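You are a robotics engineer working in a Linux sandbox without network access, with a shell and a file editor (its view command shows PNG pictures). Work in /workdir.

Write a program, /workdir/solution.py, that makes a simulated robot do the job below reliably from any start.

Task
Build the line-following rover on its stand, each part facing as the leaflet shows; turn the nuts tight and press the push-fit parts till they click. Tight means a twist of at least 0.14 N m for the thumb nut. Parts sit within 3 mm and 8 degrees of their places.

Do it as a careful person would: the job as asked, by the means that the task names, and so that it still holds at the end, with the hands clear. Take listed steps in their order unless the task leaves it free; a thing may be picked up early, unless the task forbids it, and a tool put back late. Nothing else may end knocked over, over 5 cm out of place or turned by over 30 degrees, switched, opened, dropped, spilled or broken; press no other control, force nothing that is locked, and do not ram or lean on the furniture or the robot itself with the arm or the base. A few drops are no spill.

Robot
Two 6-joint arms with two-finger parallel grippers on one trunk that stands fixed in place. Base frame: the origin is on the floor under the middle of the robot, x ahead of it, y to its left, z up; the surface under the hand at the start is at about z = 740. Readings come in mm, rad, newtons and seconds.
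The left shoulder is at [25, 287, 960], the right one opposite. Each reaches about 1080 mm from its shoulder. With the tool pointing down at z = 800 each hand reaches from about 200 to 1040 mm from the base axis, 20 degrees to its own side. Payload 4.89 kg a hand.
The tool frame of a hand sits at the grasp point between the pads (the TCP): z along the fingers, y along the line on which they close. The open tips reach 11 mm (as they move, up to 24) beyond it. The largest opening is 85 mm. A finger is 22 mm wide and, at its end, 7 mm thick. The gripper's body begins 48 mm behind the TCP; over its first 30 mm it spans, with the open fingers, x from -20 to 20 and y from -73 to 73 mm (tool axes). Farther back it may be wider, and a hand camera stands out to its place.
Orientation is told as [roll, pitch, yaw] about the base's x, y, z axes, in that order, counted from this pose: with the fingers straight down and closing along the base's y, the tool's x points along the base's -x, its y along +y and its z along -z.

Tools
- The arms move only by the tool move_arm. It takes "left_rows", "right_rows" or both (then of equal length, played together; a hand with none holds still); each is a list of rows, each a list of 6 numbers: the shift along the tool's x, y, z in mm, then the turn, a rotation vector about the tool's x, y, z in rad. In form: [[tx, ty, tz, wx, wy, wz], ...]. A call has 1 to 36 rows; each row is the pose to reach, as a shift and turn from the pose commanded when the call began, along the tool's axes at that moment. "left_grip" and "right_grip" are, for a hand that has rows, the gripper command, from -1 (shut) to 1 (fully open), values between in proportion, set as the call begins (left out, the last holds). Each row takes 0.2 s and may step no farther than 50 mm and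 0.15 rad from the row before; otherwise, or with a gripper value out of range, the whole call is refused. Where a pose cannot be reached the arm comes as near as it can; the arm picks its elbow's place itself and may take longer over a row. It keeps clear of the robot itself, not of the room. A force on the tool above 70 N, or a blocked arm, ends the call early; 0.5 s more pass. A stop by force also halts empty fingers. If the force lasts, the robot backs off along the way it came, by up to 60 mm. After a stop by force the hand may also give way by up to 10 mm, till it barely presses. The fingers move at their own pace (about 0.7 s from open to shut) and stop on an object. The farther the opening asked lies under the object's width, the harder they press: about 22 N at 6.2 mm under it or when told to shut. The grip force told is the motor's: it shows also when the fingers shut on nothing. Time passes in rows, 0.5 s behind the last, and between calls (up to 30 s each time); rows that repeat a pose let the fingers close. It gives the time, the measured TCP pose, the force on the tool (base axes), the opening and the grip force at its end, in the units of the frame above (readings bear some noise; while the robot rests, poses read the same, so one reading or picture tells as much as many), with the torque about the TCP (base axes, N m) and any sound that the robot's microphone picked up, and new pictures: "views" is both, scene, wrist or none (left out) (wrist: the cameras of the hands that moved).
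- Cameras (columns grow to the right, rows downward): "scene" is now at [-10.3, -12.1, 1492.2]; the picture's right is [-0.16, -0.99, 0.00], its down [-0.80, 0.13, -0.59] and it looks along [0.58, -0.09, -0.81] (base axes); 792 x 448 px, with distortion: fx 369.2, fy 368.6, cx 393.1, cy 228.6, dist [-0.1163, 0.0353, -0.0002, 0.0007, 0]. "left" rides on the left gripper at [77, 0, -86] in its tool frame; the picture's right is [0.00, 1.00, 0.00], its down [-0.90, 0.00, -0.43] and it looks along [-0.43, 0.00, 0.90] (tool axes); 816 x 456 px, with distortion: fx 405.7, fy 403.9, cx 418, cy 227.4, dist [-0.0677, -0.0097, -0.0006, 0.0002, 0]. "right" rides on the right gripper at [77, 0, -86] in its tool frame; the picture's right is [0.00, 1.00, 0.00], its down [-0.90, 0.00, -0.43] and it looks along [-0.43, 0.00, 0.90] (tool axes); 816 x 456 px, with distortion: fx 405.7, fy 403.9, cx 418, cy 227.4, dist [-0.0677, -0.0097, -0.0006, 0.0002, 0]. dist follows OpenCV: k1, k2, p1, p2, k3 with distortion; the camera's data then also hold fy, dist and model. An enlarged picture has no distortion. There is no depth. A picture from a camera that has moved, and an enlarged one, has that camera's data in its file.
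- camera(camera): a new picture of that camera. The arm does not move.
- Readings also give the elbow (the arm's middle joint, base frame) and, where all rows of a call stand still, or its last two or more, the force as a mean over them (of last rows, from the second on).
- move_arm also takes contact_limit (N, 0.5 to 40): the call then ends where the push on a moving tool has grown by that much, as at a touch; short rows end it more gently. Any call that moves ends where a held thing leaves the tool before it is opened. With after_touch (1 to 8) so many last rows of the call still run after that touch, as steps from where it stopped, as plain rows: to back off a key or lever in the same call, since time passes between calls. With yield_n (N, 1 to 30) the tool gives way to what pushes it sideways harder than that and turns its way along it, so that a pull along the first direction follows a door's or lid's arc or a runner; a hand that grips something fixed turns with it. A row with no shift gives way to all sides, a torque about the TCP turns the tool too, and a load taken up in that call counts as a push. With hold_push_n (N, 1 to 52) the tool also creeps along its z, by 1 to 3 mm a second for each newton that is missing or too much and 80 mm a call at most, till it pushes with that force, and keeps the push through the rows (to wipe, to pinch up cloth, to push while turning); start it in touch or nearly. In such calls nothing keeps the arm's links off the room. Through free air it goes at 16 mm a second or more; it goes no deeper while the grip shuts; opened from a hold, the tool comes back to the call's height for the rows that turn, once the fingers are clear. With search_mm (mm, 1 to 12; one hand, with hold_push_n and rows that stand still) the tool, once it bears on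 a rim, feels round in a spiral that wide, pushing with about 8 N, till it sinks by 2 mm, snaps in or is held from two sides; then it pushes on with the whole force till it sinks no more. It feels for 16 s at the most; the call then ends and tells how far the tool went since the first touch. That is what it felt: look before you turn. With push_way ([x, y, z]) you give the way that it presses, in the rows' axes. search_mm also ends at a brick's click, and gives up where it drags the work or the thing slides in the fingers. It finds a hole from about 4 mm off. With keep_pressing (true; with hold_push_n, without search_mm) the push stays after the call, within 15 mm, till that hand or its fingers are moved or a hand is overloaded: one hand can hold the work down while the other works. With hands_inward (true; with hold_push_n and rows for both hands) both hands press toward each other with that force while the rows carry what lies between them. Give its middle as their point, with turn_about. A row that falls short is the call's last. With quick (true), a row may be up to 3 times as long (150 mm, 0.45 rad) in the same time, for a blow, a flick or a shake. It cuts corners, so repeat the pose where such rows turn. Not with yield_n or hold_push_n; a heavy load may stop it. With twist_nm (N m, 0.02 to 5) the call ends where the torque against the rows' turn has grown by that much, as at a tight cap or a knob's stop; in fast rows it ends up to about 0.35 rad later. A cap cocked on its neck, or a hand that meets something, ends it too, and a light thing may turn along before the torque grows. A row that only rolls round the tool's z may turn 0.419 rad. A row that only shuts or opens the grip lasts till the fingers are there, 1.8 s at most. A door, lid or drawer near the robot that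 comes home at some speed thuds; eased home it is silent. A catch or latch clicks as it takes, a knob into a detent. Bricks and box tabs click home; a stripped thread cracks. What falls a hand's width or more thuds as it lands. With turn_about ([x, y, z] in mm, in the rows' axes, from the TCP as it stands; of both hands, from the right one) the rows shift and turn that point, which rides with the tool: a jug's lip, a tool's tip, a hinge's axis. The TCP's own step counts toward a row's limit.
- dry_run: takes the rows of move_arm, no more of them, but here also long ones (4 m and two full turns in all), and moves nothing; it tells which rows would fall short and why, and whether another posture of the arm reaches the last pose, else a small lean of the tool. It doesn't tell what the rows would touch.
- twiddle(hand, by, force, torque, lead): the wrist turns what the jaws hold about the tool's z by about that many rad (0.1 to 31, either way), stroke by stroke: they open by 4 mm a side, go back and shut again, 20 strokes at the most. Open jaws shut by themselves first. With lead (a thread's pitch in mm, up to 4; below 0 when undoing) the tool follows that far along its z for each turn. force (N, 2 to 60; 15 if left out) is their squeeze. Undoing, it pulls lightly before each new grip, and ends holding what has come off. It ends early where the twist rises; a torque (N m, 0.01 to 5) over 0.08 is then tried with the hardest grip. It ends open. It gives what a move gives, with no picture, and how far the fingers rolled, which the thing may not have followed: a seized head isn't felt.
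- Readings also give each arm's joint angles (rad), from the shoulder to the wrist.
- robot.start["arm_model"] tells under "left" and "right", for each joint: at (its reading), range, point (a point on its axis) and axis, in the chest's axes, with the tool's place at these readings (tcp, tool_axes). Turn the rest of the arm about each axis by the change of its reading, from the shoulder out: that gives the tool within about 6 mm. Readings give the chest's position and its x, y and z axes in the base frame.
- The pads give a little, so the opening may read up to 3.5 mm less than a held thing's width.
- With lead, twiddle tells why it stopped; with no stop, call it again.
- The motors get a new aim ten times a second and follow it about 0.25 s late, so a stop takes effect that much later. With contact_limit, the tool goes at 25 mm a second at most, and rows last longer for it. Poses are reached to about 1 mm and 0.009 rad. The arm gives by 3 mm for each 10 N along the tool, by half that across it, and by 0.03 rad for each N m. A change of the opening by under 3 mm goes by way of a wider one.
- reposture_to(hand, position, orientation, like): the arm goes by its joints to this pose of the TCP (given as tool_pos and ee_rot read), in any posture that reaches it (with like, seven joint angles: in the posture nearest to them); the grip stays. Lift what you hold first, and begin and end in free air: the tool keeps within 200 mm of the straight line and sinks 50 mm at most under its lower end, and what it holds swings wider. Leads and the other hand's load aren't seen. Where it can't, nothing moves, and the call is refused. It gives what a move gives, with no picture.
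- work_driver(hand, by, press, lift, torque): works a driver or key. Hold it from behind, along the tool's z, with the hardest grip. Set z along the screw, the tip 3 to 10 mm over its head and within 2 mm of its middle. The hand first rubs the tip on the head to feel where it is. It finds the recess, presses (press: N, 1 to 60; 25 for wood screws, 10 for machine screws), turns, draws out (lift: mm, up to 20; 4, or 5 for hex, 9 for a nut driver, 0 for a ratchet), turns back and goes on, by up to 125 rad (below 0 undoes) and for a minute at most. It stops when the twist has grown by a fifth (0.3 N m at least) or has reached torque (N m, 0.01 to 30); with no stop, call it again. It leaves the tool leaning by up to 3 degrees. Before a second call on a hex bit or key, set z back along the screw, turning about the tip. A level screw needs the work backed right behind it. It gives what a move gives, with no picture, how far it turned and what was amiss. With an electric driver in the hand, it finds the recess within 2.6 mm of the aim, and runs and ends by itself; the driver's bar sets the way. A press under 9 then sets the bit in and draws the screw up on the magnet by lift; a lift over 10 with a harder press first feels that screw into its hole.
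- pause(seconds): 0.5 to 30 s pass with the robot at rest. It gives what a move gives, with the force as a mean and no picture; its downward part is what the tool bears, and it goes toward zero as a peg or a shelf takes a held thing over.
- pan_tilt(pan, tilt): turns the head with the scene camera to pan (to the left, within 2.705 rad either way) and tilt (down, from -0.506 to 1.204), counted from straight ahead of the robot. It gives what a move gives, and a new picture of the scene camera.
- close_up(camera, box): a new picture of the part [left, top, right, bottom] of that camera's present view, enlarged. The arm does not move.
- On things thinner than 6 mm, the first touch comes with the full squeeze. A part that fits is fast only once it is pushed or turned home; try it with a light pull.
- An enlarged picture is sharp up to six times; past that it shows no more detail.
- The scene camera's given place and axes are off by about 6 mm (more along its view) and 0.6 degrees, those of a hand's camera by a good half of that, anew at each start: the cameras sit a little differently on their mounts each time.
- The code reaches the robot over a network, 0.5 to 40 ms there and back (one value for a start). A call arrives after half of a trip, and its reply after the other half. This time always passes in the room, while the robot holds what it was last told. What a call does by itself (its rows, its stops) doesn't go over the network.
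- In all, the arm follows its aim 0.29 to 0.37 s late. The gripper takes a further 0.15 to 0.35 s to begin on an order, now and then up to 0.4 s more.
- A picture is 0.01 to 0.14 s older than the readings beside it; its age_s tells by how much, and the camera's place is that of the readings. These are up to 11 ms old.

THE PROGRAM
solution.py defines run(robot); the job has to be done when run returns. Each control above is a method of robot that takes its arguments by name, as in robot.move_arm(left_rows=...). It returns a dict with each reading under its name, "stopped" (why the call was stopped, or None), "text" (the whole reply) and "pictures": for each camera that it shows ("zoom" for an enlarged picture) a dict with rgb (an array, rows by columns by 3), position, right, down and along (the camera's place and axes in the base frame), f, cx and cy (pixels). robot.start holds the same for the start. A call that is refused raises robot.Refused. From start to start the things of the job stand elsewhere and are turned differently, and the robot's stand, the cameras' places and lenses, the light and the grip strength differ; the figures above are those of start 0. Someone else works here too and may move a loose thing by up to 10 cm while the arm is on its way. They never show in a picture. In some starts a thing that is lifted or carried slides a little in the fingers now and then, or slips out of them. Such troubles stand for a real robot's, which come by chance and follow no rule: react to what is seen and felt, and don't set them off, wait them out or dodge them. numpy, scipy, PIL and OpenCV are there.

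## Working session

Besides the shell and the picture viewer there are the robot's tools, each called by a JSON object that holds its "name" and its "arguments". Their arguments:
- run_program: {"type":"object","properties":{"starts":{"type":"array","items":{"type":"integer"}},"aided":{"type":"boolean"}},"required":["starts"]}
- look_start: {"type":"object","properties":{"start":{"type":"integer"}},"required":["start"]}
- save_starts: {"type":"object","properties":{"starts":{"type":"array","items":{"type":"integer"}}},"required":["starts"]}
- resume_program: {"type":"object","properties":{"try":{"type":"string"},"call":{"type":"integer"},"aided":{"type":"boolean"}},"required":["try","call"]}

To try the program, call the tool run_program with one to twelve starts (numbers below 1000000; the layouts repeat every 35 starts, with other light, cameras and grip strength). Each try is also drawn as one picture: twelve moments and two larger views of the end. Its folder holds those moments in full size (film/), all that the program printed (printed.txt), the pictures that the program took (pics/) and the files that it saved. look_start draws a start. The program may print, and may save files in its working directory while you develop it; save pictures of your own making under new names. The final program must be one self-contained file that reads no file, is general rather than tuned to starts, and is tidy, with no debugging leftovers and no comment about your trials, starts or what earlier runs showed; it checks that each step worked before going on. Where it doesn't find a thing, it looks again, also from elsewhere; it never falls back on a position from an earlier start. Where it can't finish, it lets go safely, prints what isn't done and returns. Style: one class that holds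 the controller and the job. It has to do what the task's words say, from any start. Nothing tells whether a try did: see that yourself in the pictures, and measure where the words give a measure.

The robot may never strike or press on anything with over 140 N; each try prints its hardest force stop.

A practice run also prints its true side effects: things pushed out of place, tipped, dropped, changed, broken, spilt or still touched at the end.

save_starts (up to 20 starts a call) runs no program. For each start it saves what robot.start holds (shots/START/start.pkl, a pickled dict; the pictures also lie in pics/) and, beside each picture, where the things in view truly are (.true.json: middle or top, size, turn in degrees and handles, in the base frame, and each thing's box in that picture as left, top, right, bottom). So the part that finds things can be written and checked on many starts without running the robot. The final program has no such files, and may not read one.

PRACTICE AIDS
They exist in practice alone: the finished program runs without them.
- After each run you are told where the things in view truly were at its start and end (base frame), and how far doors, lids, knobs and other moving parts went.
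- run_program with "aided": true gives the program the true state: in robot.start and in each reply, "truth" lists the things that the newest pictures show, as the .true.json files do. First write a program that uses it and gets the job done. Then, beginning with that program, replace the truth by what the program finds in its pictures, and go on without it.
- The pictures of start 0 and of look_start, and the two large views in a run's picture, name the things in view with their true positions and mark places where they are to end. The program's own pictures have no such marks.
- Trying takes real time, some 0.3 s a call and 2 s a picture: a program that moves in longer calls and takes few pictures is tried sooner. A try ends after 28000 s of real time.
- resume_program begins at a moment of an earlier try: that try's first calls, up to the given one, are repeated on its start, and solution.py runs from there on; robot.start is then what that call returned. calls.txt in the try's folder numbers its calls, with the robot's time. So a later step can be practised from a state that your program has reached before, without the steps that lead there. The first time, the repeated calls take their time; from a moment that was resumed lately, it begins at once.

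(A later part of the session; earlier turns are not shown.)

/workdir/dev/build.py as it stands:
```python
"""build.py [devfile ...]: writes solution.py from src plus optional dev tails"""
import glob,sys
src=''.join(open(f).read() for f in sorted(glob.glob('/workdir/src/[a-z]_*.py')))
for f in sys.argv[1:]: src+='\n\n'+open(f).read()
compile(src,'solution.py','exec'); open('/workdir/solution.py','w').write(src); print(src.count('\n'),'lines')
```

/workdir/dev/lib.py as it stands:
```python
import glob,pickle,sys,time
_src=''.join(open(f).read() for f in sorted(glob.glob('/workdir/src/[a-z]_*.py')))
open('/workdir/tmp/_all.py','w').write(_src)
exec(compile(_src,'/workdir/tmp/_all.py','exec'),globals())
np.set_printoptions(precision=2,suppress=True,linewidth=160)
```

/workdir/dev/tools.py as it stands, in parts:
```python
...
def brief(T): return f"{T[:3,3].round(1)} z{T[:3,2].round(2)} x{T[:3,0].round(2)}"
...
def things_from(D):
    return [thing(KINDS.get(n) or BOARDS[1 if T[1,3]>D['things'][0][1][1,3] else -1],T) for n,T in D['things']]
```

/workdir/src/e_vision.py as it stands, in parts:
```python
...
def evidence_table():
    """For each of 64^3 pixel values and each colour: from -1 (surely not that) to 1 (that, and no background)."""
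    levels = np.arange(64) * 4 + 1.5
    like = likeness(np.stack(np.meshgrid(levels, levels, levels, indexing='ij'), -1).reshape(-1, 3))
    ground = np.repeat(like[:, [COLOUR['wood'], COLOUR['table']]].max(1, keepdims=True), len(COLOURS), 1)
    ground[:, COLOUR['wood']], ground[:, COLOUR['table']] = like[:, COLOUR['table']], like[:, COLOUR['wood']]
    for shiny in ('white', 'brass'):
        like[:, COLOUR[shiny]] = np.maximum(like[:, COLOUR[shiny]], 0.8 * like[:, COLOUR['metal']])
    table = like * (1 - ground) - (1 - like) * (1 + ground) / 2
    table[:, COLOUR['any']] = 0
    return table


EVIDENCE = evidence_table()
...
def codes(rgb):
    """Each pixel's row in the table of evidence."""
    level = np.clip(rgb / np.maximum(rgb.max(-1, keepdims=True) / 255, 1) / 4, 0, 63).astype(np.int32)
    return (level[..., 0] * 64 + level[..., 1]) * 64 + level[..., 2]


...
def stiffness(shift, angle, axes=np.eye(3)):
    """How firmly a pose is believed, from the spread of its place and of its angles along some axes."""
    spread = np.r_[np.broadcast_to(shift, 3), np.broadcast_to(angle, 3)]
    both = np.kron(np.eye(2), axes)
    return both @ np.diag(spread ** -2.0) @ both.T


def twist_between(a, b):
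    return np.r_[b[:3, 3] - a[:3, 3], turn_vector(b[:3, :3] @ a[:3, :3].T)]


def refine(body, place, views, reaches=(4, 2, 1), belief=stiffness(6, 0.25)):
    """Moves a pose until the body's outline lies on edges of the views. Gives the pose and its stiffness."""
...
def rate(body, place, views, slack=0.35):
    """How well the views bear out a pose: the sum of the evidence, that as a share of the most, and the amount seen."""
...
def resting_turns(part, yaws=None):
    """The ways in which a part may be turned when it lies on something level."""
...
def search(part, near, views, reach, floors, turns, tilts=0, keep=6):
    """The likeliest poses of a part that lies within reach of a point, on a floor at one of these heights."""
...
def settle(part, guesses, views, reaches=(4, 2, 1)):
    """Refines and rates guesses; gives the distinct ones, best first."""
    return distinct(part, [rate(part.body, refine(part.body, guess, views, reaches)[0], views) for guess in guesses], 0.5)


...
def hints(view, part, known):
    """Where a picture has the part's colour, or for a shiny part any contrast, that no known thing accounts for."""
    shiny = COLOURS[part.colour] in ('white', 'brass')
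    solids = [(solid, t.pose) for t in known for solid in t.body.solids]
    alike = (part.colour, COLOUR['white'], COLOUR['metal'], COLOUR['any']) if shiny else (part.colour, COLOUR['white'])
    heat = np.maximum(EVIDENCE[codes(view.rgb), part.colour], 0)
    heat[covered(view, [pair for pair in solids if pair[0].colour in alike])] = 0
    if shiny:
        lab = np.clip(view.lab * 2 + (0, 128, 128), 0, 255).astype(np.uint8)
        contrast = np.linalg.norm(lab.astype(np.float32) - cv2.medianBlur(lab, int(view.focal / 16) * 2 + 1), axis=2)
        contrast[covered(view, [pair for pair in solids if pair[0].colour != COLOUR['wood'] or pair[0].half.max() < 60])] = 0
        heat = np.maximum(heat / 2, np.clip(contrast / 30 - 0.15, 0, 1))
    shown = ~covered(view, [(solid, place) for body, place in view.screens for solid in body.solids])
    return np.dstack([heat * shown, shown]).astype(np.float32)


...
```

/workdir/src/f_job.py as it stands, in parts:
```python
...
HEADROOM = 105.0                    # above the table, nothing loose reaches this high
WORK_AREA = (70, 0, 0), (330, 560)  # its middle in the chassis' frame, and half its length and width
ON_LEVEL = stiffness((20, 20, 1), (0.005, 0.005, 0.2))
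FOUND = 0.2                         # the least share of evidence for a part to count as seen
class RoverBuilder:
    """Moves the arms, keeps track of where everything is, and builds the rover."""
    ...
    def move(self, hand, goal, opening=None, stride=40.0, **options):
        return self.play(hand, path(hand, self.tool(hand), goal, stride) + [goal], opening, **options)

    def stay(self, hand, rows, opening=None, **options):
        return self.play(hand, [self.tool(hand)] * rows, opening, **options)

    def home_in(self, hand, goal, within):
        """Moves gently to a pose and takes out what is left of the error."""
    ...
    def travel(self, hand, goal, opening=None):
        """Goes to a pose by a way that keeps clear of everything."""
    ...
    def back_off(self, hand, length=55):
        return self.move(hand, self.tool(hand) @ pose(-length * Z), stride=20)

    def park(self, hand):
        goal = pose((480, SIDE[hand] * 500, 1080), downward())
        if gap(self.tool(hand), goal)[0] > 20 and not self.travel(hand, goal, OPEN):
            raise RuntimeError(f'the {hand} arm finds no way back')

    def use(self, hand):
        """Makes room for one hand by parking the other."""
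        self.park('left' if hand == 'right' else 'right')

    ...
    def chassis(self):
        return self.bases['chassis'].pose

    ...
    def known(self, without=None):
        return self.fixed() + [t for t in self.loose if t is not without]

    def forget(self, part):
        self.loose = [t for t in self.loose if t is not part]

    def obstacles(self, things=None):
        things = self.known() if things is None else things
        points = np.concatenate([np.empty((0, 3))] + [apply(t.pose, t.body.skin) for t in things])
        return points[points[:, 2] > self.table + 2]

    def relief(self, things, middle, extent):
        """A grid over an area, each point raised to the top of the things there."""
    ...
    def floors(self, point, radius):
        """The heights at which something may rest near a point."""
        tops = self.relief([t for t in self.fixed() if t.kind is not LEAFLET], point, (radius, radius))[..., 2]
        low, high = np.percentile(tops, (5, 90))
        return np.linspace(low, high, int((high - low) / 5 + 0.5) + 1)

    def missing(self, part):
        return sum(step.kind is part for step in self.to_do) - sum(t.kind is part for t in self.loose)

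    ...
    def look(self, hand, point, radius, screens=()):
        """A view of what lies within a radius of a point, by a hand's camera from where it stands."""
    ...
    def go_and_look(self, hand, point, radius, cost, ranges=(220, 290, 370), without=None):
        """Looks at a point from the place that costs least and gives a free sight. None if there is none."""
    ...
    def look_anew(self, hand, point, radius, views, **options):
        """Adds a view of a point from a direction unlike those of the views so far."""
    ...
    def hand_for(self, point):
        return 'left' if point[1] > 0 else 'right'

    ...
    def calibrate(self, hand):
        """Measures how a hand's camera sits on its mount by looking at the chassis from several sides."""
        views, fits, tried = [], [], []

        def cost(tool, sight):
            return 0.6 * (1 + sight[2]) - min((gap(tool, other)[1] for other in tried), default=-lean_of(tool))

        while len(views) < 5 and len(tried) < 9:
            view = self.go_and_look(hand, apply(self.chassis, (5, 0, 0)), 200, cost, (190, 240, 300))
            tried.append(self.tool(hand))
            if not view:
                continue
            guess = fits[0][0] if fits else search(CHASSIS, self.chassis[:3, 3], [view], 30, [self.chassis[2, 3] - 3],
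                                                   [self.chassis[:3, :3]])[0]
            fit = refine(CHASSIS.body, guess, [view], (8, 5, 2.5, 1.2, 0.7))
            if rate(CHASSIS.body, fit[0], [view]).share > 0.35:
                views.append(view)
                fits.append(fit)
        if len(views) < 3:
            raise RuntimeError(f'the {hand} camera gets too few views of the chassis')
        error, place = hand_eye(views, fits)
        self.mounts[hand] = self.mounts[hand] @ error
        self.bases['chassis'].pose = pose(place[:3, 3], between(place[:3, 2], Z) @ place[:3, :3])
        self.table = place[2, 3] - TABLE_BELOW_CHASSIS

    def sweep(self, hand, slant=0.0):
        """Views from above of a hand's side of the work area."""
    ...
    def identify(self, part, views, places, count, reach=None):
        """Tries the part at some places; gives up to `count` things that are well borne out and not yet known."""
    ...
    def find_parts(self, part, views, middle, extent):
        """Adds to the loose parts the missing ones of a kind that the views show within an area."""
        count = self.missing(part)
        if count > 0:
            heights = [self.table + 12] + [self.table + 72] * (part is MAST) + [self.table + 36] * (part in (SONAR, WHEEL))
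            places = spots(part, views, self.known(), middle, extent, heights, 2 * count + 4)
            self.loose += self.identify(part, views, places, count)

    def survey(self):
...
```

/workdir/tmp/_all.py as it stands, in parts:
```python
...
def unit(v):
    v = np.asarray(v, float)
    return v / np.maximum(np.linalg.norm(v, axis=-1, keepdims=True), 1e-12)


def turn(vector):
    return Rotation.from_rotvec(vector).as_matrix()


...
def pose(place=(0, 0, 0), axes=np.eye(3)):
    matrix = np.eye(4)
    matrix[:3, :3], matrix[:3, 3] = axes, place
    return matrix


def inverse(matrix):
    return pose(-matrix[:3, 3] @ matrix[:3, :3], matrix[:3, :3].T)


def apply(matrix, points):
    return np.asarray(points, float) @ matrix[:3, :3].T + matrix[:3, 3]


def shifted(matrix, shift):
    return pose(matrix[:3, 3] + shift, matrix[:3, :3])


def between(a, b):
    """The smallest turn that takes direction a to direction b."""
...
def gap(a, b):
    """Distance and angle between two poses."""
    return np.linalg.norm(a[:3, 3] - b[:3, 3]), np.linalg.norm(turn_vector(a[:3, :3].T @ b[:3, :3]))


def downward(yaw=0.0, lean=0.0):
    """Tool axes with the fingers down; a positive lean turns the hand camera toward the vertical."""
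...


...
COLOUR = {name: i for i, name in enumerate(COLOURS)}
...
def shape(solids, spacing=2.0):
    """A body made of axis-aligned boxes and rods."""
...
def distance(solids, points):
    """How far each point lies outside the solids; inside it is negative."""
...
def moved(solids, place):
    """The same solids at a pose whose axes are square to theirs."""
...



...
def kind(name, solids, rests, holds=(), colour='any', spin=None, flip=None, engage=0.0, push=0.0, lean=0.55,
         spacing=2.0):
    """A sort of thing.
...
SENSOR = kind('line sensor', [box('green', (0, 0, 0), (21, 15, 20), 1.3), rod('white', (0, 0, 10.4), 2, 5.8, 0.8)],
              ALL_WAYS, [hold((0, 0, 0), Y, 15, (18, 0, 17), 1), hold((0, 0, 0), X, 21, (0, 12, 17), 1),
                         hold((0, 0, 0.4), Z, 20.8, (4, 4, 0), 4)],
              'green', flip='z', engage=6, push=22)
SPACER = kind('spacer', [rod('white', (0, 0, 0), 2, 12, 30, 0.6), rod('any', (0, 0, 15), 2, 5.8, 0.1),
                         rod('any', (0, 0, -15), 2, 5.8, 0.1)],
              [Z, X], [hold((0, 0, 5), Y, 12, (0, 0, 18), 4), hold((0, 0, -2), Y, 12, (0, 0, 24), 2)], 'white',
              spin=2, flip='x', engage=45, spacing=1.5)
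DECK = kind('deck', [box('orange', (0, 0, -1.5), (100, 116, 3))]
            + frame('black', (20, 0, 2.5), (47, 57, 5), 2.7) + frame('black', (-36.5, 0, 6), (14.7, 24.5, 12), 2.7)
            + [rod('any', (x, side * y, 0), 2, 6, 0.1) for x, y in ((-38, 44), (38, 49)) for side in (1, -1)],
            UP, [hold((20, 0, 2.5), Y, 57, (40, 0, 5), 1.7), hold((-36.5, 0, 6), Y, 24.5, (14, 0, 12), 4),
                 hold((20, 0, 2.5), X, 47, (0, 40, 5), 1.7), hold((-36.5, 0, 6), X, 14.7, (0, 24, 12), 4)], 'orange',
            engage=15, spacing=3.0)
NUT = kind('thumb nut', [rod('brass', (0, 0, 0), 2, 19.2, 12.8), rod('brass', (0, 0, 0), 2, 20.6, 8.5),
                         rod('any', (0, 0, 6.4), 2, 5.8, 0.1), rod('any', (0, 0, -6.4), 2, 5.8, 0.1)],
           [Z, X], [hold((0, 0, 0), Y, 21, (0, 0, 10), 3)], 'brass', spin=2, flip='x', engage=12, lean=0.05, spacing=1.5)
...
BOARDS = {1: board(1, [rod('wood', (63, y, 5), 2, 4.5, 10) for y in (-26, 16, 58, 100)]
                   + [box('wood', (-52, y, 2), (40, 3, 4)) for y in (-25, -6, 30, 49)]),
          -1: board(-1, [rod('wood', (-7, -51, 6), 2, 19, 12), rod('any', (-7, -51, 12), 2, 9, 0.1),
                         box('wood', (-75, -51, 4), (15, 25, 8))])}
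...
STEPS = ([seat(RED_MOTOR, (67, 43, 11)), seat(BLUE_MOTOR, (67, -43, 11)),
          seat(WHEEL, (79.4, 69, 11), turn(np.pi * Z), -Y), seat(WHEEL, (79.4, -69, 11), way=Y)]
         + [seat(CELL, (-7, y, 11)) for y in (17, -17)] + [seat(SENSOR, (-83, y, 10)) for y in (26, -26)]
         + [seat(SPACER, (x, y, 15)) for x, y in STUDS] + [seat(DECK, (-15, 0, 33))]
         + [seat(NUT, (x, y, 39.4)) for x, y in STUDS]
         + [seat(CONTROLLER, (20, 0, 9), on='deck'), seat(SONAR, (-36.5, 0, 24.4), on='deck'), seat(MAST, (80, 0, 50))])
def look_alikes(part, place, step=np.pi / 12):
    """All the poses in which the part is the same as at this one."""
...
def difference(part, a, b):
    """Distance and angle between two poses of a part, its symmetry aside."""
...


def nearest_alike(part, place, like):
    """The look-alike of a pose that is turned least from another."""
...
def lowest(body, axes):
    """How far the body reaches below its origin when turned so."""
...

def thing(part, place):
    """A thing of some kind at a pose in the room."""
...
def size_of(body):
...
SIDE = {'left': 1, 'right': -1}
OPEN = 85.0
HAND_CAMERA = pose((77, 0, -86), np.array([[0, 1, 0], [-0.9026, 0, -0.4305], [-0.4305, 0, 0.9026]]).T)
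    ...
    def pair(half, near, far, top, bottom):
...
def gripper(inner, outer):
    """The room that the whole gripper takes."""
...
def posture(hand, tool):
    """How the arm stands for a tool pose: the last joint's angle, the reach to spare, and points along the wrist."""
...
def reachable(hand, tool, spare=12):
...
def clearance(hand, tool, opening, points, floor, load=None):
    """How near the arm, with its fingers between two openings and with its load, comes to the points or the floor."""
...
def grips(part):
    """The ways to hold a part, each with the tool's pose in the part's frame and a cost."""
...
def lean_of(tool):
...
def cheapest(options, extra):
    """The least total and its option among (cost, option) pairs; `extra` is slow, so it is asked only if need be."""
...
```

View /workdir/tmp/m.png

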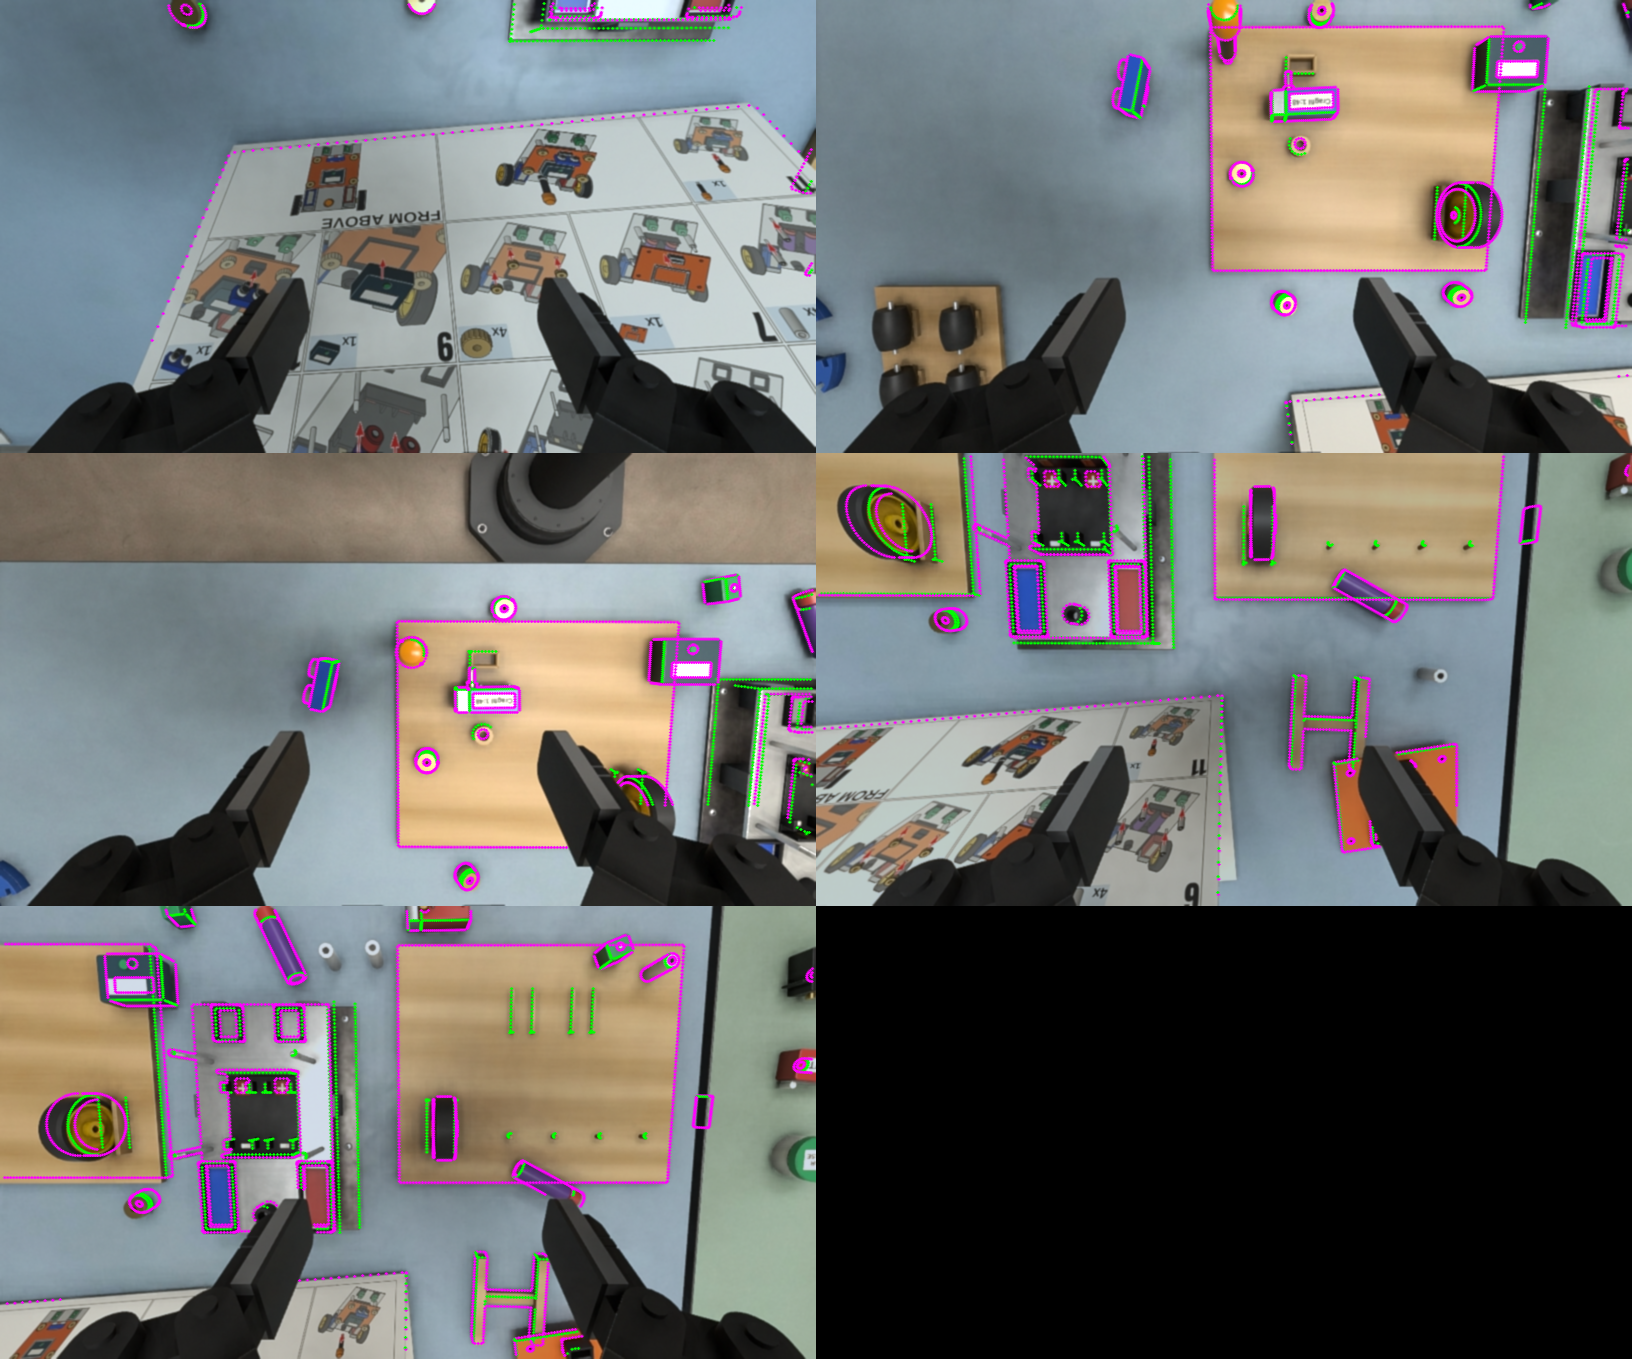

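```bash
cd /workdir && python - <<'EOF'
s=open('/workdir/src/f_job.py').read()
a=s.index("        views, fits, tried = [], [], []"); b=s.index("            guess = fits[0][0] if fits")
s=s[:a]+'''        views, fits = [], []
        for yaw, lean in ((0, 0.35), (0, -0.6), (0.8, 0), (1.6, -0.3), (-0.8, 0.35), (-1.6, -0.3), (-2.4, 0.35)):
            wanted = pose(axes=downward(yaw * SIDE[hand], lean))
            view = self.go_and_look(hand, apply(self.chassis, (5, 0, 0)), 200,
                                    lambda tool, sight: gap(tool, wanted)[1], (190, 240, 300))
            if not view:
                continue
'''+s[b:]
s=s.replace("if len(views) < 3:\n            raise","if len(views) < 4:\n            raise")
s=s.replace("WORK_AREA = (70, 0, 0), (330, 560)","WORK_AREA = (65, -45, 0), (305, 480)")
s+='''
    def locate(self, part):
        """Looks closely at a loose part until its pose is beyond doubt. False if it is not there."""
        kind_, size = part.kind, size_of(part.body)
        hand, near, views = self.hand_for(part.pose[:3, 3]), part.pose[:3, 3], []
        for _ in range(6):
            if not self.look_anew(hand, near, 1.2 * size + 16, views, without=part):
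                break
            if len(views) < 2:
                continue
            guesses = search(kind_, near, views[-3:], 18, self.floors(near, size), resting_turns(kind_), tilts=2)
            fits = settle(kind_, guesses + [part.pose], views, (size / 5 + 2, size / 10 + 1, 1.5, 0.8))
            part.pose, part.views = fits[0].pose, views
            if fits[0].share < FOUND and len(views) > 2:
                return False
            if fits[0].share > FOUND and all(fits[0].total - fit.total > 0.06 * fits[0].total for fit in fits[1:]):
                return True
        return len(views) > 1 and fits[0].share > FOUND

    def hunt(self, part, near):
        """Looks for a missing part about a place, and then all over the work area from above and aslant."""
        if near is not None:
            near, views = np.r_[near[:2], self.table + 10], []
            for _ in range(3):
                self.look_anew(self.hand_for(near), near, 170, views, ranges=(340, 420))
            self.find_parts(part, views, near, (170, 170))
            if self.missing(part) > 0:
                self.loose += self.identify(part, views, [near], 1, reach=50)
        for slant in (0.0, 0.7):
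            if not any(t.kind is part for t in self.loose):
                views = self.sweep('left', slant) + self.sweep('right', slant)
                self.find_parts(part, views, apply(self.chassis, WORK_AREA[0]), np.add(WORK_AREA[1], 90))
                if self.missing(part) > 0:
                    tiles = apply(self.chassis, list(itertools.product((-80, 0, 80), (-40, 40), [0])))
                    self.loose += self.identify(part, views, tiles, 1, reach=55)

    # ------------------------------------------------------------ planning

    def hardship(self, hand, tool, opening, points, floor=None, way_in=(0, 0, 0)):
        """What it costs in room and reach to work at a tool pose that is reached from above or along `way_in`."""
        before = shifted(tool, -np.array(way_in))
        if not all(reachable(hand, p) for p in (tool, tool @ pose(-55 * Z), shifted(before, 20 * Z))):
            return np.inf
        floor = self.table if floor is None else floor
        room = clearance(hand, tool, opening, points, floor)
        if room > 0.7 and np.any(way_in):
            room = min(room, clearance(hand, before, opening, points, floor))
        if room < 0.7:
            return np.inf
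        stance = posture(hand, tool)
        return (3 * max(1 - room / 4, 0) ** 2 + max(1 - stance.spare / 70, 0) + max(abs(stance.roll) - 2.2, 0)
                + 0.001 * np.hypot(*(tool[:2, 3] - (60, SIDE[hand] * 420))))

    def best_take(self, hand, part, grip, points):
        """The cost of taking a loose part with a grip, and the part's look-alike pose and the opening for that."""
        options = []
        for place in look_alikes(part.kind, part.pose):
            tool = place @ grip.tool
            if lean_of(tool) < 1.1 and abs(tool[2, 1]) < 0.55:
                options += [(1.5 * lean_of(tool) ** 2 + 2 * abs(tool[2, 1]) + cost,
                             Record(place=place, opening=min(grip.width + play, OPEN)))
                            for play, cost in ((13, 0), (7, 0.6), (4, 1.8))]
        return cheapest(options, lambda take: self.hardship(hand, take.place @ grip.tool, (grip.width, take.opening), points))

    def best_seating(self, hand, step, grip, points):
        """The cost of seating a part with a grip, and the seat's look-alike pose, on its base, for that."""
        base, options = self.bases[step.on].pose, []
        for place in look_alikes(step.kind, step.pose):
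            tool = base @ place @ grip.tool
            if lean_of(tool) < step.kind.lean and abs(tool[2, 1]) < 0.05:
                outward = unit((tool - self.chassis)[:3, 3] * (1, 1, 0)) @ tool[:3, 0]
                options.append((3 * lean_of(tool) + 0.15 * (1 + outward), place))
        return cheapest(options, lambda place: self.hardship(
            hand, base @ place @ grip.tool, (grip.width, grip.width + 4.5), points,
            way_in=base[:3, :3] @ step.way * (step.kind.engage + 6)))

    def usable_grips(self, part, top_only=False):
        """The grips that keep the gripper off the part itself, cheapest first."""
        options = []
        for grip in grips(part.kind):
            leans = [lean_of(place @ grip.tool) for place in look_alikes(part.kind, part.pose, np.pi / 2)]
            if min(leans) < 1.1:
                skin_seen = apply(inverse(grip.tool), part.body.skin)
                if distance(gripper(grip.width + 2, grip.width + 8), skin_seen).min() > 0.4:
                    options.append((grip.cost + 1.5 * max(min(leans) - 0.15, 0) ** 2, grip))
        return options

    def plan_seating(self, part, step, things):
        """The best way to carry a part straight to its seat among some things, or None."""
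        points, plans = self.obstacles(things), {}

        def extra(option):
            hand, grip = option
            cost, goal = self.best_seating(hand, step, grip, points)
            if cost < np.inf:
                more, take = self.best_take(hand, part, grip, points)
                cost, plans[hand, id(grip)] = cost + more, Record(hand=hand, grip=grip, take=take, goal=goal)
            return cost

        usable = self.usable_grips(part)
        best = cheapest([(cost, (hand, grip)) for cost, grip in usable for hand in SIDE], extra)[1]
        return best and plans[best[0], id(best[1])]

    def free_spots(self, part, avoid):
        """Level places with room for a part and the fingers, those that both hands reach best first."""
        grid = self.relief(self.known(part), apply(self.chassis, (10, 0, 0)), (200, 400))
        tops, found = grid[..., 2].astype(np.float32), []
        for margin in (30, 15):
            across = 2 * int((size_of(part.body) + margin) / 6) + 1
            disc = cv2.getStructuringElement(cv2.MORPH_ELLIPSE, (across, across))
            level = (cv2.dilate(tops, disc) - cv2.erode(tops, disc) < 2) & (tops < self.table + 10)
            level[:across // 2] = False
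            found += [(max(np.hypot(*(p[:2] - (60, side * 420))) for side in (1, -1)) + 10 * (30 - margin), p)
                      for p in grid[level] if all(np.hypot(*(p - q)[:2]) > 90 for q in avoid)]
        kept = []
        for _, place in sorted(found, key=lambda pair: pair[0]):
            if len(kept) < 8 and all(np.linalg.norm(place - other) > 60 for other in kept):
                kept.append(place)
        return kept

    def plan_relay(self, part, things, avoid=()):
        """The best way to put a part down in a free place, as nearly upright as can be, or None."""
        points, places, plans, kind_ = self.obstacles(things), self.free_spots(part, avoid), {}, part.kind

        def put_downs(grip):
            for up, flip in itertools.product(kind_.rests, kind_.flips):
                for turned in look_alikes(kind_, pose(axes=between(flip[:3, :3] @ up, Z)), np.pi / 2)[:4]:
                    tool = turned @ grip.tool
                    if abs(tool[2, 1]) < 0.05 and lean_of(tool) < 0.95:
                        upset = difference(kind_, turned, pose())[1] if kind_.spin == 2 else (
                            0 if kind_.spin is not None and abs(up[kind_.spin]) < 0.5 else np.arccos(up[2]))
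                        height = lowest(kind_.body, turned[:3, :3])
                        for (rank, place), yaw in itertools.product(enumerate(places), (0, 1.57, -1.57, 3.14, 0.8, -0.8)):
                            goal = pose(place + Z * height, turn(Z * yaw)) @ turned
                            yield 6 * upset + 0.03 * height + lean_of(tool) ** 2 + 0.25 * rank + 0.1 * abs(yaw), goal

        def extra(option):
            hand, grip = option
            cost, take = self.best_take(hand, part, grip, points)
            if cost < np.inf:
                more, goal = cheapest(put_downs(grip), lambda goal: self.hardship(
                    hand, shifted(goal, 3 * Z) @ grip.tool, (grip.width, grip.width + 10), points))
                cost, plans[hand, id(grip)] = cost + more, Record(hand=hand, grip=grip, take=take, goal=goal)
            return cost

        best = cheapest([(cost, (hand, grip)) for cost, grip in self.usable_grips(part) for hand in SIDE], extra)[1]
        return best and plans[best[0], id(best[1])]

    # ------------------------------------------------------------ handling

    def holding(self, hand):
        return self.load is not None and abs(self.width(hand) - self.load.grip.width + 0.5) < 3

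    def take(self, part, plan):
        """Picks a part up as planned. False if it has been moved, or if the fingers don't get it."""
        hand, grip, opening = plan.hand, plan.grip, plan.take.opening
        self.use(hand)
        if not self.travel(hand, plan.take.place @ grip.tool @ pose(-55 * Z), opening):
            return False
        self.stay(hand, 2, opening)
        view = self.look(hand, part.pose[:3, 3], 1.2 * size_of(part.body) + 10,
                         [t for t in self.known(part) if t.kind not in BOARDS.values()])
        place = refine(part.body, plan.take.place, part.views[-2:] + [view], (1.5, 0.8))[0]
        fit = rate(part.body, place, [view], 0.6)
        if fit.share < 0.6 * FOUND and fit.amount > 30:
            return False
        goal = nearest_alike(part.kind, place, plan.take.place) @ grip.tool
        down = self.move(hand, goal @ pose(-32 * Z)) and self.move(hand, goal, stride=8, contact_limit=5)
        if (down and self.home_in(hand, goal, 0.8)) or gap(self.tool(hand), goal)[0] < 2:
            self.stay(hand, 1, 0)
            held = inverse(self.tool(hand)) @ goal @ inverse(grip.tool)
            held[1, 3] = inverse(grip.tool)[1, 3]
            self.load = Record(kind=part.kind, body=part.body, grip=grip, pose=held)
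            if self.holding(hand):
                self.forget(part)
                self.move(hand, shifted(self.tool(hand), 25 * Z), stride=10, contact_limit=12)
                return True
            self.load = None
            self.stay(hand, 1, opening)
        self.back_off(hand)
        return False

    def let_go(self, hand, play):
        """Opens the fingers a little and draws the hand back. Gives the pose at which the part was left."""
        left_at, width = self.tool(hand) @ self.load.pose, self.load.grip.width
        self.load = None
        self.stay(hand, 1, min(width + play, OPEN))
        self.back_off(hand)
        return left_at

    def put_down(self, hand, place):
        """Sets the held part down at a pose; it is a loose part again, there or wherever it has slipped out."""
        part, goal = self.load.kind, place @ inverse(self.load.pose)
        if self.travel(hand, shifted(goal, 20 * Z)) and self.holding(hand):
            self.move(hand, shifted(goal, -4 * Z), stride=3, contact_limit=3)
        elif self.holding(hand):
            self.move(hand, shifted(self.tool(hand), (self.table - 10 - self.tool(hand)[2, 3]) * Z), contact_limit=3)
        self.loose.append(thing(part, self.let_go(hand, 10)))

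    def aim(self, hand, step, place):
        """Finds the held part and its base in one view. Gives the tool's pose for the part's place on that base."""
        load, base = self.load, self.bases[step.on]
        held = thing(load.kind, self.tool(hand) @ load.pose)
        view = self.look(hand, held.pose[:3, 3], 45, [t for t in self.known() if t is not base and t.kind.name in self.bases])
        belief = stiffness((1.0, 0.15, 1.0), (0.01, 0.03, 0.01), view.tool[:3, :3])
        fit = rate(load.body, refine(load.body, view.tool @ load.pose, [view], (2, 1.2, 0.7), belief)[0], [view])
        belief = stiffness((8, 0.15, 8), (0.01, 0.3, 0.01), view.tool[:3, :3])
        slid = rate(load.body, refine(load.body, view.tool @ load.pose, [view], (9, 5, 2.5, 1.2, 0.7), belief)[0], [view])
        if slid.total > fit.total + 0.1 * fit.amount:
            fit = slid
        load.pose = inverse(view.tool) @ nearest_alike(load.kind, fit.pose, view.tool @ load.pose)
        view.screens.append((load.body, fit.pose))
        base.pose = refine(base.body, base.pose, [view], (3, 1.5, 0.8), stiffness((1.5, 1.5, 0.2), (0.002, 0.002, 0.015)))[0]
        return base.pose @ place @ inverse(load.pose)

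    def heard_snap(self):
        return any(word in self.state['text'] for word in ('snap', 'click'))

    def push(self, hand, way, force, rows=6, **options):
        self.stay(hand, rows, hold_push_n=force, push_way=(way @ self.tool(hand)[:3, :3]).tolist(), **options)

    def insert(self, hand, step, goal):
        """Feels the held part into its seat, whose tool pose is `goal`. True once it is home, or a nut is on its stud."""
        part, way = step.kind, self.bases[step.on].pose[:3, :3] @ step.way

        def short():
            return (goal - self.tool(hand))[:3, 3] @ way

        self.home_in(hand, shifted(goal, -way * (part.engage + 3)), 0.3)
        self.move(hand, shifted(self.tool(hand), way * (short() + 1.5)), stride=2, contact_limit=3.5)
        snapped = self.heard_snap()
        if not snapped and short() > part.engage - 2 and self.holding(hand):
            self.push(hand, way, 6)
            snapped = self.heard_snap()
        if not snapped and short() > part.engage - 2 and self.holding(hand):
            self.push(hand, way, max(part.push, 8), rows=3, search_mm=3)
            snapped = self.heard_snap()
        if not self.holding(hand) or (short() > part.engage - 2 and not snapped):
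            return False
        for force in (0.5 * part.push, part.push, part.push + 6):
            if part.push and not snapped:
                self.push(hand, way, force, rows=8)
                snapped = self.heard_snap()
        if not part.push and part is not NUT and short() > 1:
            self.move(hand, shifted(self.tool(hand), way * (short() + 1.5)), stride=2, contact_limit=5)
        return snapped or not part.push

    def tighten(self, hand, step):
        """Turns a nut that sits on its stud until the twist says that it is tight."""
        for _ in range(6):
            self.state = self.robot.twiddle(hand=hand, by=25, lead=0.8, torque=0.2)
            if 'torque asked for' in self.state['text']:
                return True
        return False

    def seat(self, hand, step, place):
        """Takes the held part to its seat and puts it in. True if it is then seen to sit there."""
        part, base = step.kind, self.bases[step.on]
        way = base.pose[:3, :3] @ step.way
        home = False
        for attempt in range(3):
            hover = shifted(base.pose @ place @ inverse(self.load.pose), -way * (part.engage + 8))
            arrived = self.move(hand, hover, stride=8) if attempt else self.travel(hand, hover)
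            if not (arrived and self.holding(hand)):
                break
            home = self.insert(hand, step, self.aim(hand, step, place))
            if home or not self.holding(hand):
                break
        if home and part is NUT:
            home = self.tighten(hand, step)
        elif not home and self.holding(hand):
            self.move(hand, hover, stride=8)
            left_at = thing(part, self.tool(hand) @ self.load.pose)
            self.put_down(hand, pose(self.free_spots(left_at, ())[0] + Z * lowest(part.body, left_at.pose[:3, :3]),
                                     left_at.pose[:3, :3]))
            return False
        left_at = self.let_go(hand, 10 if part is NUT else 4.5)
        if home and self.seated(hand, step):
            return True
        self.loose.append(thing(part, left_at))
        return False

    def seated(self, hand, step):
        """Checks by eye that a part sits in its place, and then counts it to the rover."""
        part, base = step.kind, self.bases[step.on]
        self.stay(hand, 2, OPEN)
        place = base.pose @ step.pose
        view = self.look(hand, place[:3, 3], 1.2 * size_of(part.body) + 15, self.bases.values())
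        fit = rate(part.body, refine(part.body, place, [view], (3, 1.5, 0.8), stiffness(1.0, 0.03))[0], [view])
        shift, angle = difference(part, fit.pose, place)
        if shift > 2.5 or angle > 0.12:
            return False
        if part is DECK:
            self.bases['deck'] = thing(DECK, fit.pose)
        else:
            base.body = shape(base.body.solids + moved(part.body.solids, step.pose), base.body.spacing)
        return True

    # ------------------------------------------------------------ building

    def in_the_way(self, part, plan, step):
        """The loose things that the gripper would touch in a plan."""
        poses = [(plan.take.place, plan.take.opening), (self.bases[step.on].pose @ plan.goal, plan.grip.width + 5)]
        return [t for t in self.loose if t is not part and any(
            clearance(plan.hand, place @ plan.grip.tool, (plan.grip.width, opening), self.obstacles([t]), -np.inf) < 1
            for place, opening in poses)]

    def do(self, step):
        """Does one step of the leaflet, starting afresh whenever something goes amiss."""
        last_seen = None
        for _ in range(12):
            if not any(t.kind is step.kind for t in self.loose):
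                self.hunt(step.kind, last_seen)
            target = apply(self.bases[step.on].pose, step.pose[:3, 3])
            choice = [t for t in self.loose if t.kind is step.kind]
            if not choice:
                return False
            part = min(choice, key=lambda t: np.linalg.norm(t.pose[:3, 3] - (target if last_seen is None else last_seen)))
            last_seen = part.pose[:3, 3]
            if not self.locate(part):
                self.forget(part)
                self.hunt(step.kind, last_seen)
                continue
            plan = self.plan_seating(part, step, self.known(part))
            if plan:
                if self.take(part, plan) and self.seat(plan.hand, step, plan.goal):
                    return True
            else:
                plan = self.plan_relay(part, self.known(part))
                if not plan:
                    return False
                if self.take(part, plan):
                    self.put_down(plan.hand, plan.goal)
            last_seen = self.loose[-1].pose[:3, 3] if self.loose[-1].kind is step.kind else last_seen
        return False

    def build(self):
        try:
            self.survey()
            while self.to_do and self.do(self.to_do[0]):
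                self.to_do.pop(0)
            for hand in SIDE:
                self.park(hand)
        except RuntimeError as error:
            print('Stopped:', error)
        print('Not done: ' + ', '.join(step.kind.name for step in self.to_do) if self.to_do else 'The rover is built.')


def run(robot):
    RoverBuilder(robot).build()
'''
open('/workdir/src/f_job.py','w').write(s)

s=open('/workdir/src/e_vision.py').read()
s=s.replace("""    for shiny in ('white', 'brass'):
        like[:, COLOUR[shiny]] = np.maximum(like[:, COLOUR[shiny]], 0.8 * like[:, COLOUR['metal']])
""","""    for shiny in ('white', 'brass'):
        like[:, COLOUR[shiny]] = np.maximum(like[:, COLOUR[shiny]], 0.8 * like[:, [COLOUR['wood'], COLOUR['table']]].max(1))
""")
s=s.replace("""        heat = np.maximum(heat / 2, np.clip(contrast / 30 - 0.15, 0, 1))""","""        heat = np.maximum(heat / 2, np.clip(contrast / 30 - 0.15, 0, 1) * (evidence > -0.45))""")
s=s.replace("""    heat = np.maximum(EVIDENCE[codes(view.rgb), part.colour], 0)
""","""    evidence = EVIDENCE[codes(view.rgb), part.colour]
    heat = np.maximum(evidence, 0)
""")
open('/workdir/src/e_vision.py','w').write(s)
EOF
cat > dev/tail_log.py <<'EOF'
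import pickle,time,traceback,os
np.set_printoptions(precision=2,suppress=True,linewidth=200)
_B=RoverBuilder; _LOG=[]; _T0=time.time(); _OUT=open('trace.txt','w'); _N=[0]; _CPU={}
def _say(*a): print(f'[{time.time()-_T0:4.0f}s c{_N[0]}]',*a,file=_OUT,flush=True)
def _brief(T): return f"{T[:3,3].round(1)} z{T[:3,2].round(2)} x{T[:3,0].round(2)}"
def _tw(a,b): return (twist_between(a,b)*[1,1,1,57.3,57.3,57.3]).round(2)
def _wrap(name,after=None,before=None):
    f=getattr(_B,name)
    def g(self,*a,**k):
        pre=before(self,*a,**k) if before else None
        t=time.process_time(); r=f(self,*a,**k); _CPU[name]=_CPU.get(name,0)+time.process_time()-t
        if after: after(self,r,pre,*a,**k)
        return r
    setattr(_B,name,g)
def _extra(st): return [l for l in st['text'].split('\n') if not l.startswith(('left','right','chest','head','time'))]
_wrap('picture',lambda s,r,p,*a: setattr(s,'_pic',r[0]))
def _look(s,v,p,hand,point,radius,screens=()):
    v.n=len(_LOG); _LOG.append(dict(hand=hand,tool=v.tool,width=s.width(hand),pic=s._pic,point=np.array(point),radius=radius,call=_N[0],load=s.load and (s.load.kind.name,s.load.pose.copy()),step=len(STEPS)-len(s.to_do)))
_wrap('look',_look)
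def _play(s,r,p,hand,poses,opening=None,**o):
    x=_extra(s.state)
    if x or o.get('hold_push_n'):
        g=getattr(s,'_goal',None); d=(s.tool(hand)-g)[:3,3] if g is not None else ''
        _say('   .',{k:v for k,v in o.items() if k!='push_way'},'d',d,'F',s.state[hand+'_wrist_force'],'w',s.width(hand),[l[:110] for l in x])
_wrap('play',_play)
_wrap('travel',lambda s,r,p,hand,goal,*a,**k: r or _say('  TRAVEL FAILED',hand,_brief(goal),'from',_brief(s.tool(hand))))
_wrap('go_and_look',lambda s,r,p,hand,pt,*a,**k: r or _say('  NO LOOK',hand,pt))
def _surv(s,r,p):
    _say('chassis',_brief(s.chassis),[(h,_tw(HAND_CAMERA,s.mounts[h])) for h in SIDE],'missing',[x.kind.name for x in STEPS if s.missing(x.kind)>0]); s._survey=[(t.kind.name,t.pose.copy()) for t in s.known()]
_wrap('survey',_surv)
_wrap('find_parts'); _wrap('calibrate'); _wrap('find_furniture'); _wrap('sweep')
def _loc(s,r,p,part):
    vs=getattr(part,'views',[]); f=rate(part.body,part.pose,vs)
    _say(' locate',part.kind.name,r,_brief(part.pose),'moved',np.round(difference(part.kind,p,part.pose),2),'views',[v.n for v in vs],'share',round(f.share,2))
    _LOG[-1].setdefault('notes',[]).append(('locate',part.kind.name,part.pose.copy(),[v.n for v in vs],r))
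_wrap('locate',_loc,lambda s,part: part.pose.copy())
_wrap('hunt',lambda s,r,p,part,near: _say(' HUNT',part.name,near,[_brief(t.pose) for t in s.loose if t.kind is part]))
def _plan(name):
    def f(s,r,p,part,*a,**k):
        if not r: return _say(' '+name,'NONE')
        t=r.take.place@r.grip.tool; g=r.goal@r.grip.tool
        _say(' '+name,r.hand,'w',r.grip.width,'open',r.take.opening,'cost',round(r.grip.cost,1),'take z',t[:3,2].round(2),'goal',_brief(g),'spare',round(posture(r.hand,t).spare))
    return f
_wrap('plan_seating',_plan('plan')); _wrap('plan_relay',_plan('RELAY'))
_wrap('take',lambda s,r,p,part,plan: _say(' take' if r else ' TAKE FAILED','w',s.width(plan.hand),r and _tw(inverse(plan.grip.tool),s.load.pose),'view',len(_LOG)-1))
def _aim(s,r,p,hand,step,place):
    s._goal=r; _say(' aim held',_tw(p[0],s.load.pose),'base',_tw(p[1],s.bases[step.on].pose),'view',len(_LOG)-1)
    _LOG[-1].setdefault('notes',[]).append(('aim',s.load.kind.name,s.load.pose.copy(),s.bases[step.on].pose.copy()))
_wrap('aim',_aim,lambda s,hand,step,place:(s.load.pose.copy(),s.bases[step.on].pose.copy()))
def _ins(s,r,p,hand,step,goal): _say(' insert' if r else ' INSERT FAILED','d',(s.tool(hand)-goal)[:3,3],'w',s.width(hand))
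_wrap('insert',_ins)
_wrap('tighten',lambda s,r,p,hand,*a: _say(' tighten',r,(s.tool(hand)-s._goal)[:3,3],_extra(s.state)))
_wrap('let_go',lambda s,r,p,*a: setattr(s,'_goal',None))
_wrap('put_down',lambda s,r,p,*a: _say(' put down',_brief(s.loose[-1].pose)))
_wrap('seated',lambda s,r,p,hand,step: (_say(' seated' if r else ' NOT SEATED','view',len(_LOG)-1,getattr(s,'_info','')),_LOG[-1].setdefault('notes',[]).append(('seated',step.kind.name,s.bases[step.on].pose.copy()))))
_wrap('do',None,lambda s,step: _say('==',len(STEPS)-len(s.to_do),step.kind.name))
class _Count:
    def __init__(s,r): s._r=r
    def __getattr__(s,n):
        v=getattr(s._r,n)
        if n in('start','Refused'): return v
        def f(*a,**k):
            _N[0]+=1; r=v(*a,**k)
            if n=='twiddle': _say('   twiddle',r[k['hand']+'_tool_pos'],_extra(r))
            return r
        return f
def run(robot):
    b=_B(_Count(robot))
    try: b.build()
    except Exception: traceback.print_exc(); traceback.print_exc(file=_OUT)
    _say('cpu',{k:round(v) for k,v in _CPU.items() if v>2})
    pickle.dump(dict(log=_LOG,mounts=b.mounts,table=b.table,things=getattr(b,'_survey',[(t.kind.name,t.pose) for t in b.known()])),open('log.pkl','wb'))
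    print('real',round(time.time()-_T0),'s;',[l.strip()[:60] for l in open('trace.txt') if any(w in l for w in('FAILED','NOT SEATED','HUNT','NONE'))][:6])
EOF
python dev/build.py dev/tail_log.py && cat > tmp/t6.py <<'EOF'
exec(open('/workdir/dev/tools.py').read())
import cProfile,pstats
D=pickle.load(open(sys.argv[1]+'/log.pkl','rb'))
def builder(D):
    b=RoverBuilder(Record(start={})); TH=things_from(D); b.bases={'chassis':TH[0]}; b.table=D['table']; b.mounts=D['mounts']
    b.furniture=[t for t in TH if t.kind.name in('leaflet','stand','board','deck rest')]; b.loose=[t for t in TH[1:] if t.kind.name not in('leaflet','stand','board','deck rest')]
    return b
b=builder(D); b.table=740; b.chassis[2,3]=772
for t in b.loose+b.furniture[2:]: t.pose[2,3]+= -2.3 if t.pose[1,3]>0 else 4.8
def go():
  for step in STEPS:
    t=time.time(); part=[p for p in b.loose if p.kind is step.kind][0]
    if step.kind in(DECK,SPACER,NUT,SENSOR): part.pose[2,3]=max(part.pose[2,3],740+lowest(part.body,part.pose[:3,:3]))
    plan=b.plan_seating(part,step,b.known(part)); kind_='seat'
    if not plan: plan=b.plan_relay(part,b.known(part)); kind_='relay'
    if plan: print(step.kind.name,kind_,round(time.time()-t,1),plan.hand,plan.grip.width,plan.take.opening,round(plan.grip.cost,1),(plan.take.place@plan.grip.tool)[:3,2],brief(plan.goal@plan.grip.tool))
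    else: print(step.kind.name,'NONE',round(time.time()-t,1))
    b.forget(part); base=b.bases[step.on]
    if step.kind is DECK: b.bases['deck']=thing(DECK,base.pose@step.pose)
    else: base.body=shape(base.body.solids+moved(step.kind.body.solids,step.pose),3.0)
cProfile.run('go()','/tmp/prof'); pstats.Stats('/tmp/prof').sort_stats('cumtime').print_stats(14)
EOF
python tmp/t6.py runs/010_start0 | cut -c1-190
```

```text
1602 lines
Still running in the background as job /tmp/bash_jobs.1000/285092ffe98a (pid 2241).
```

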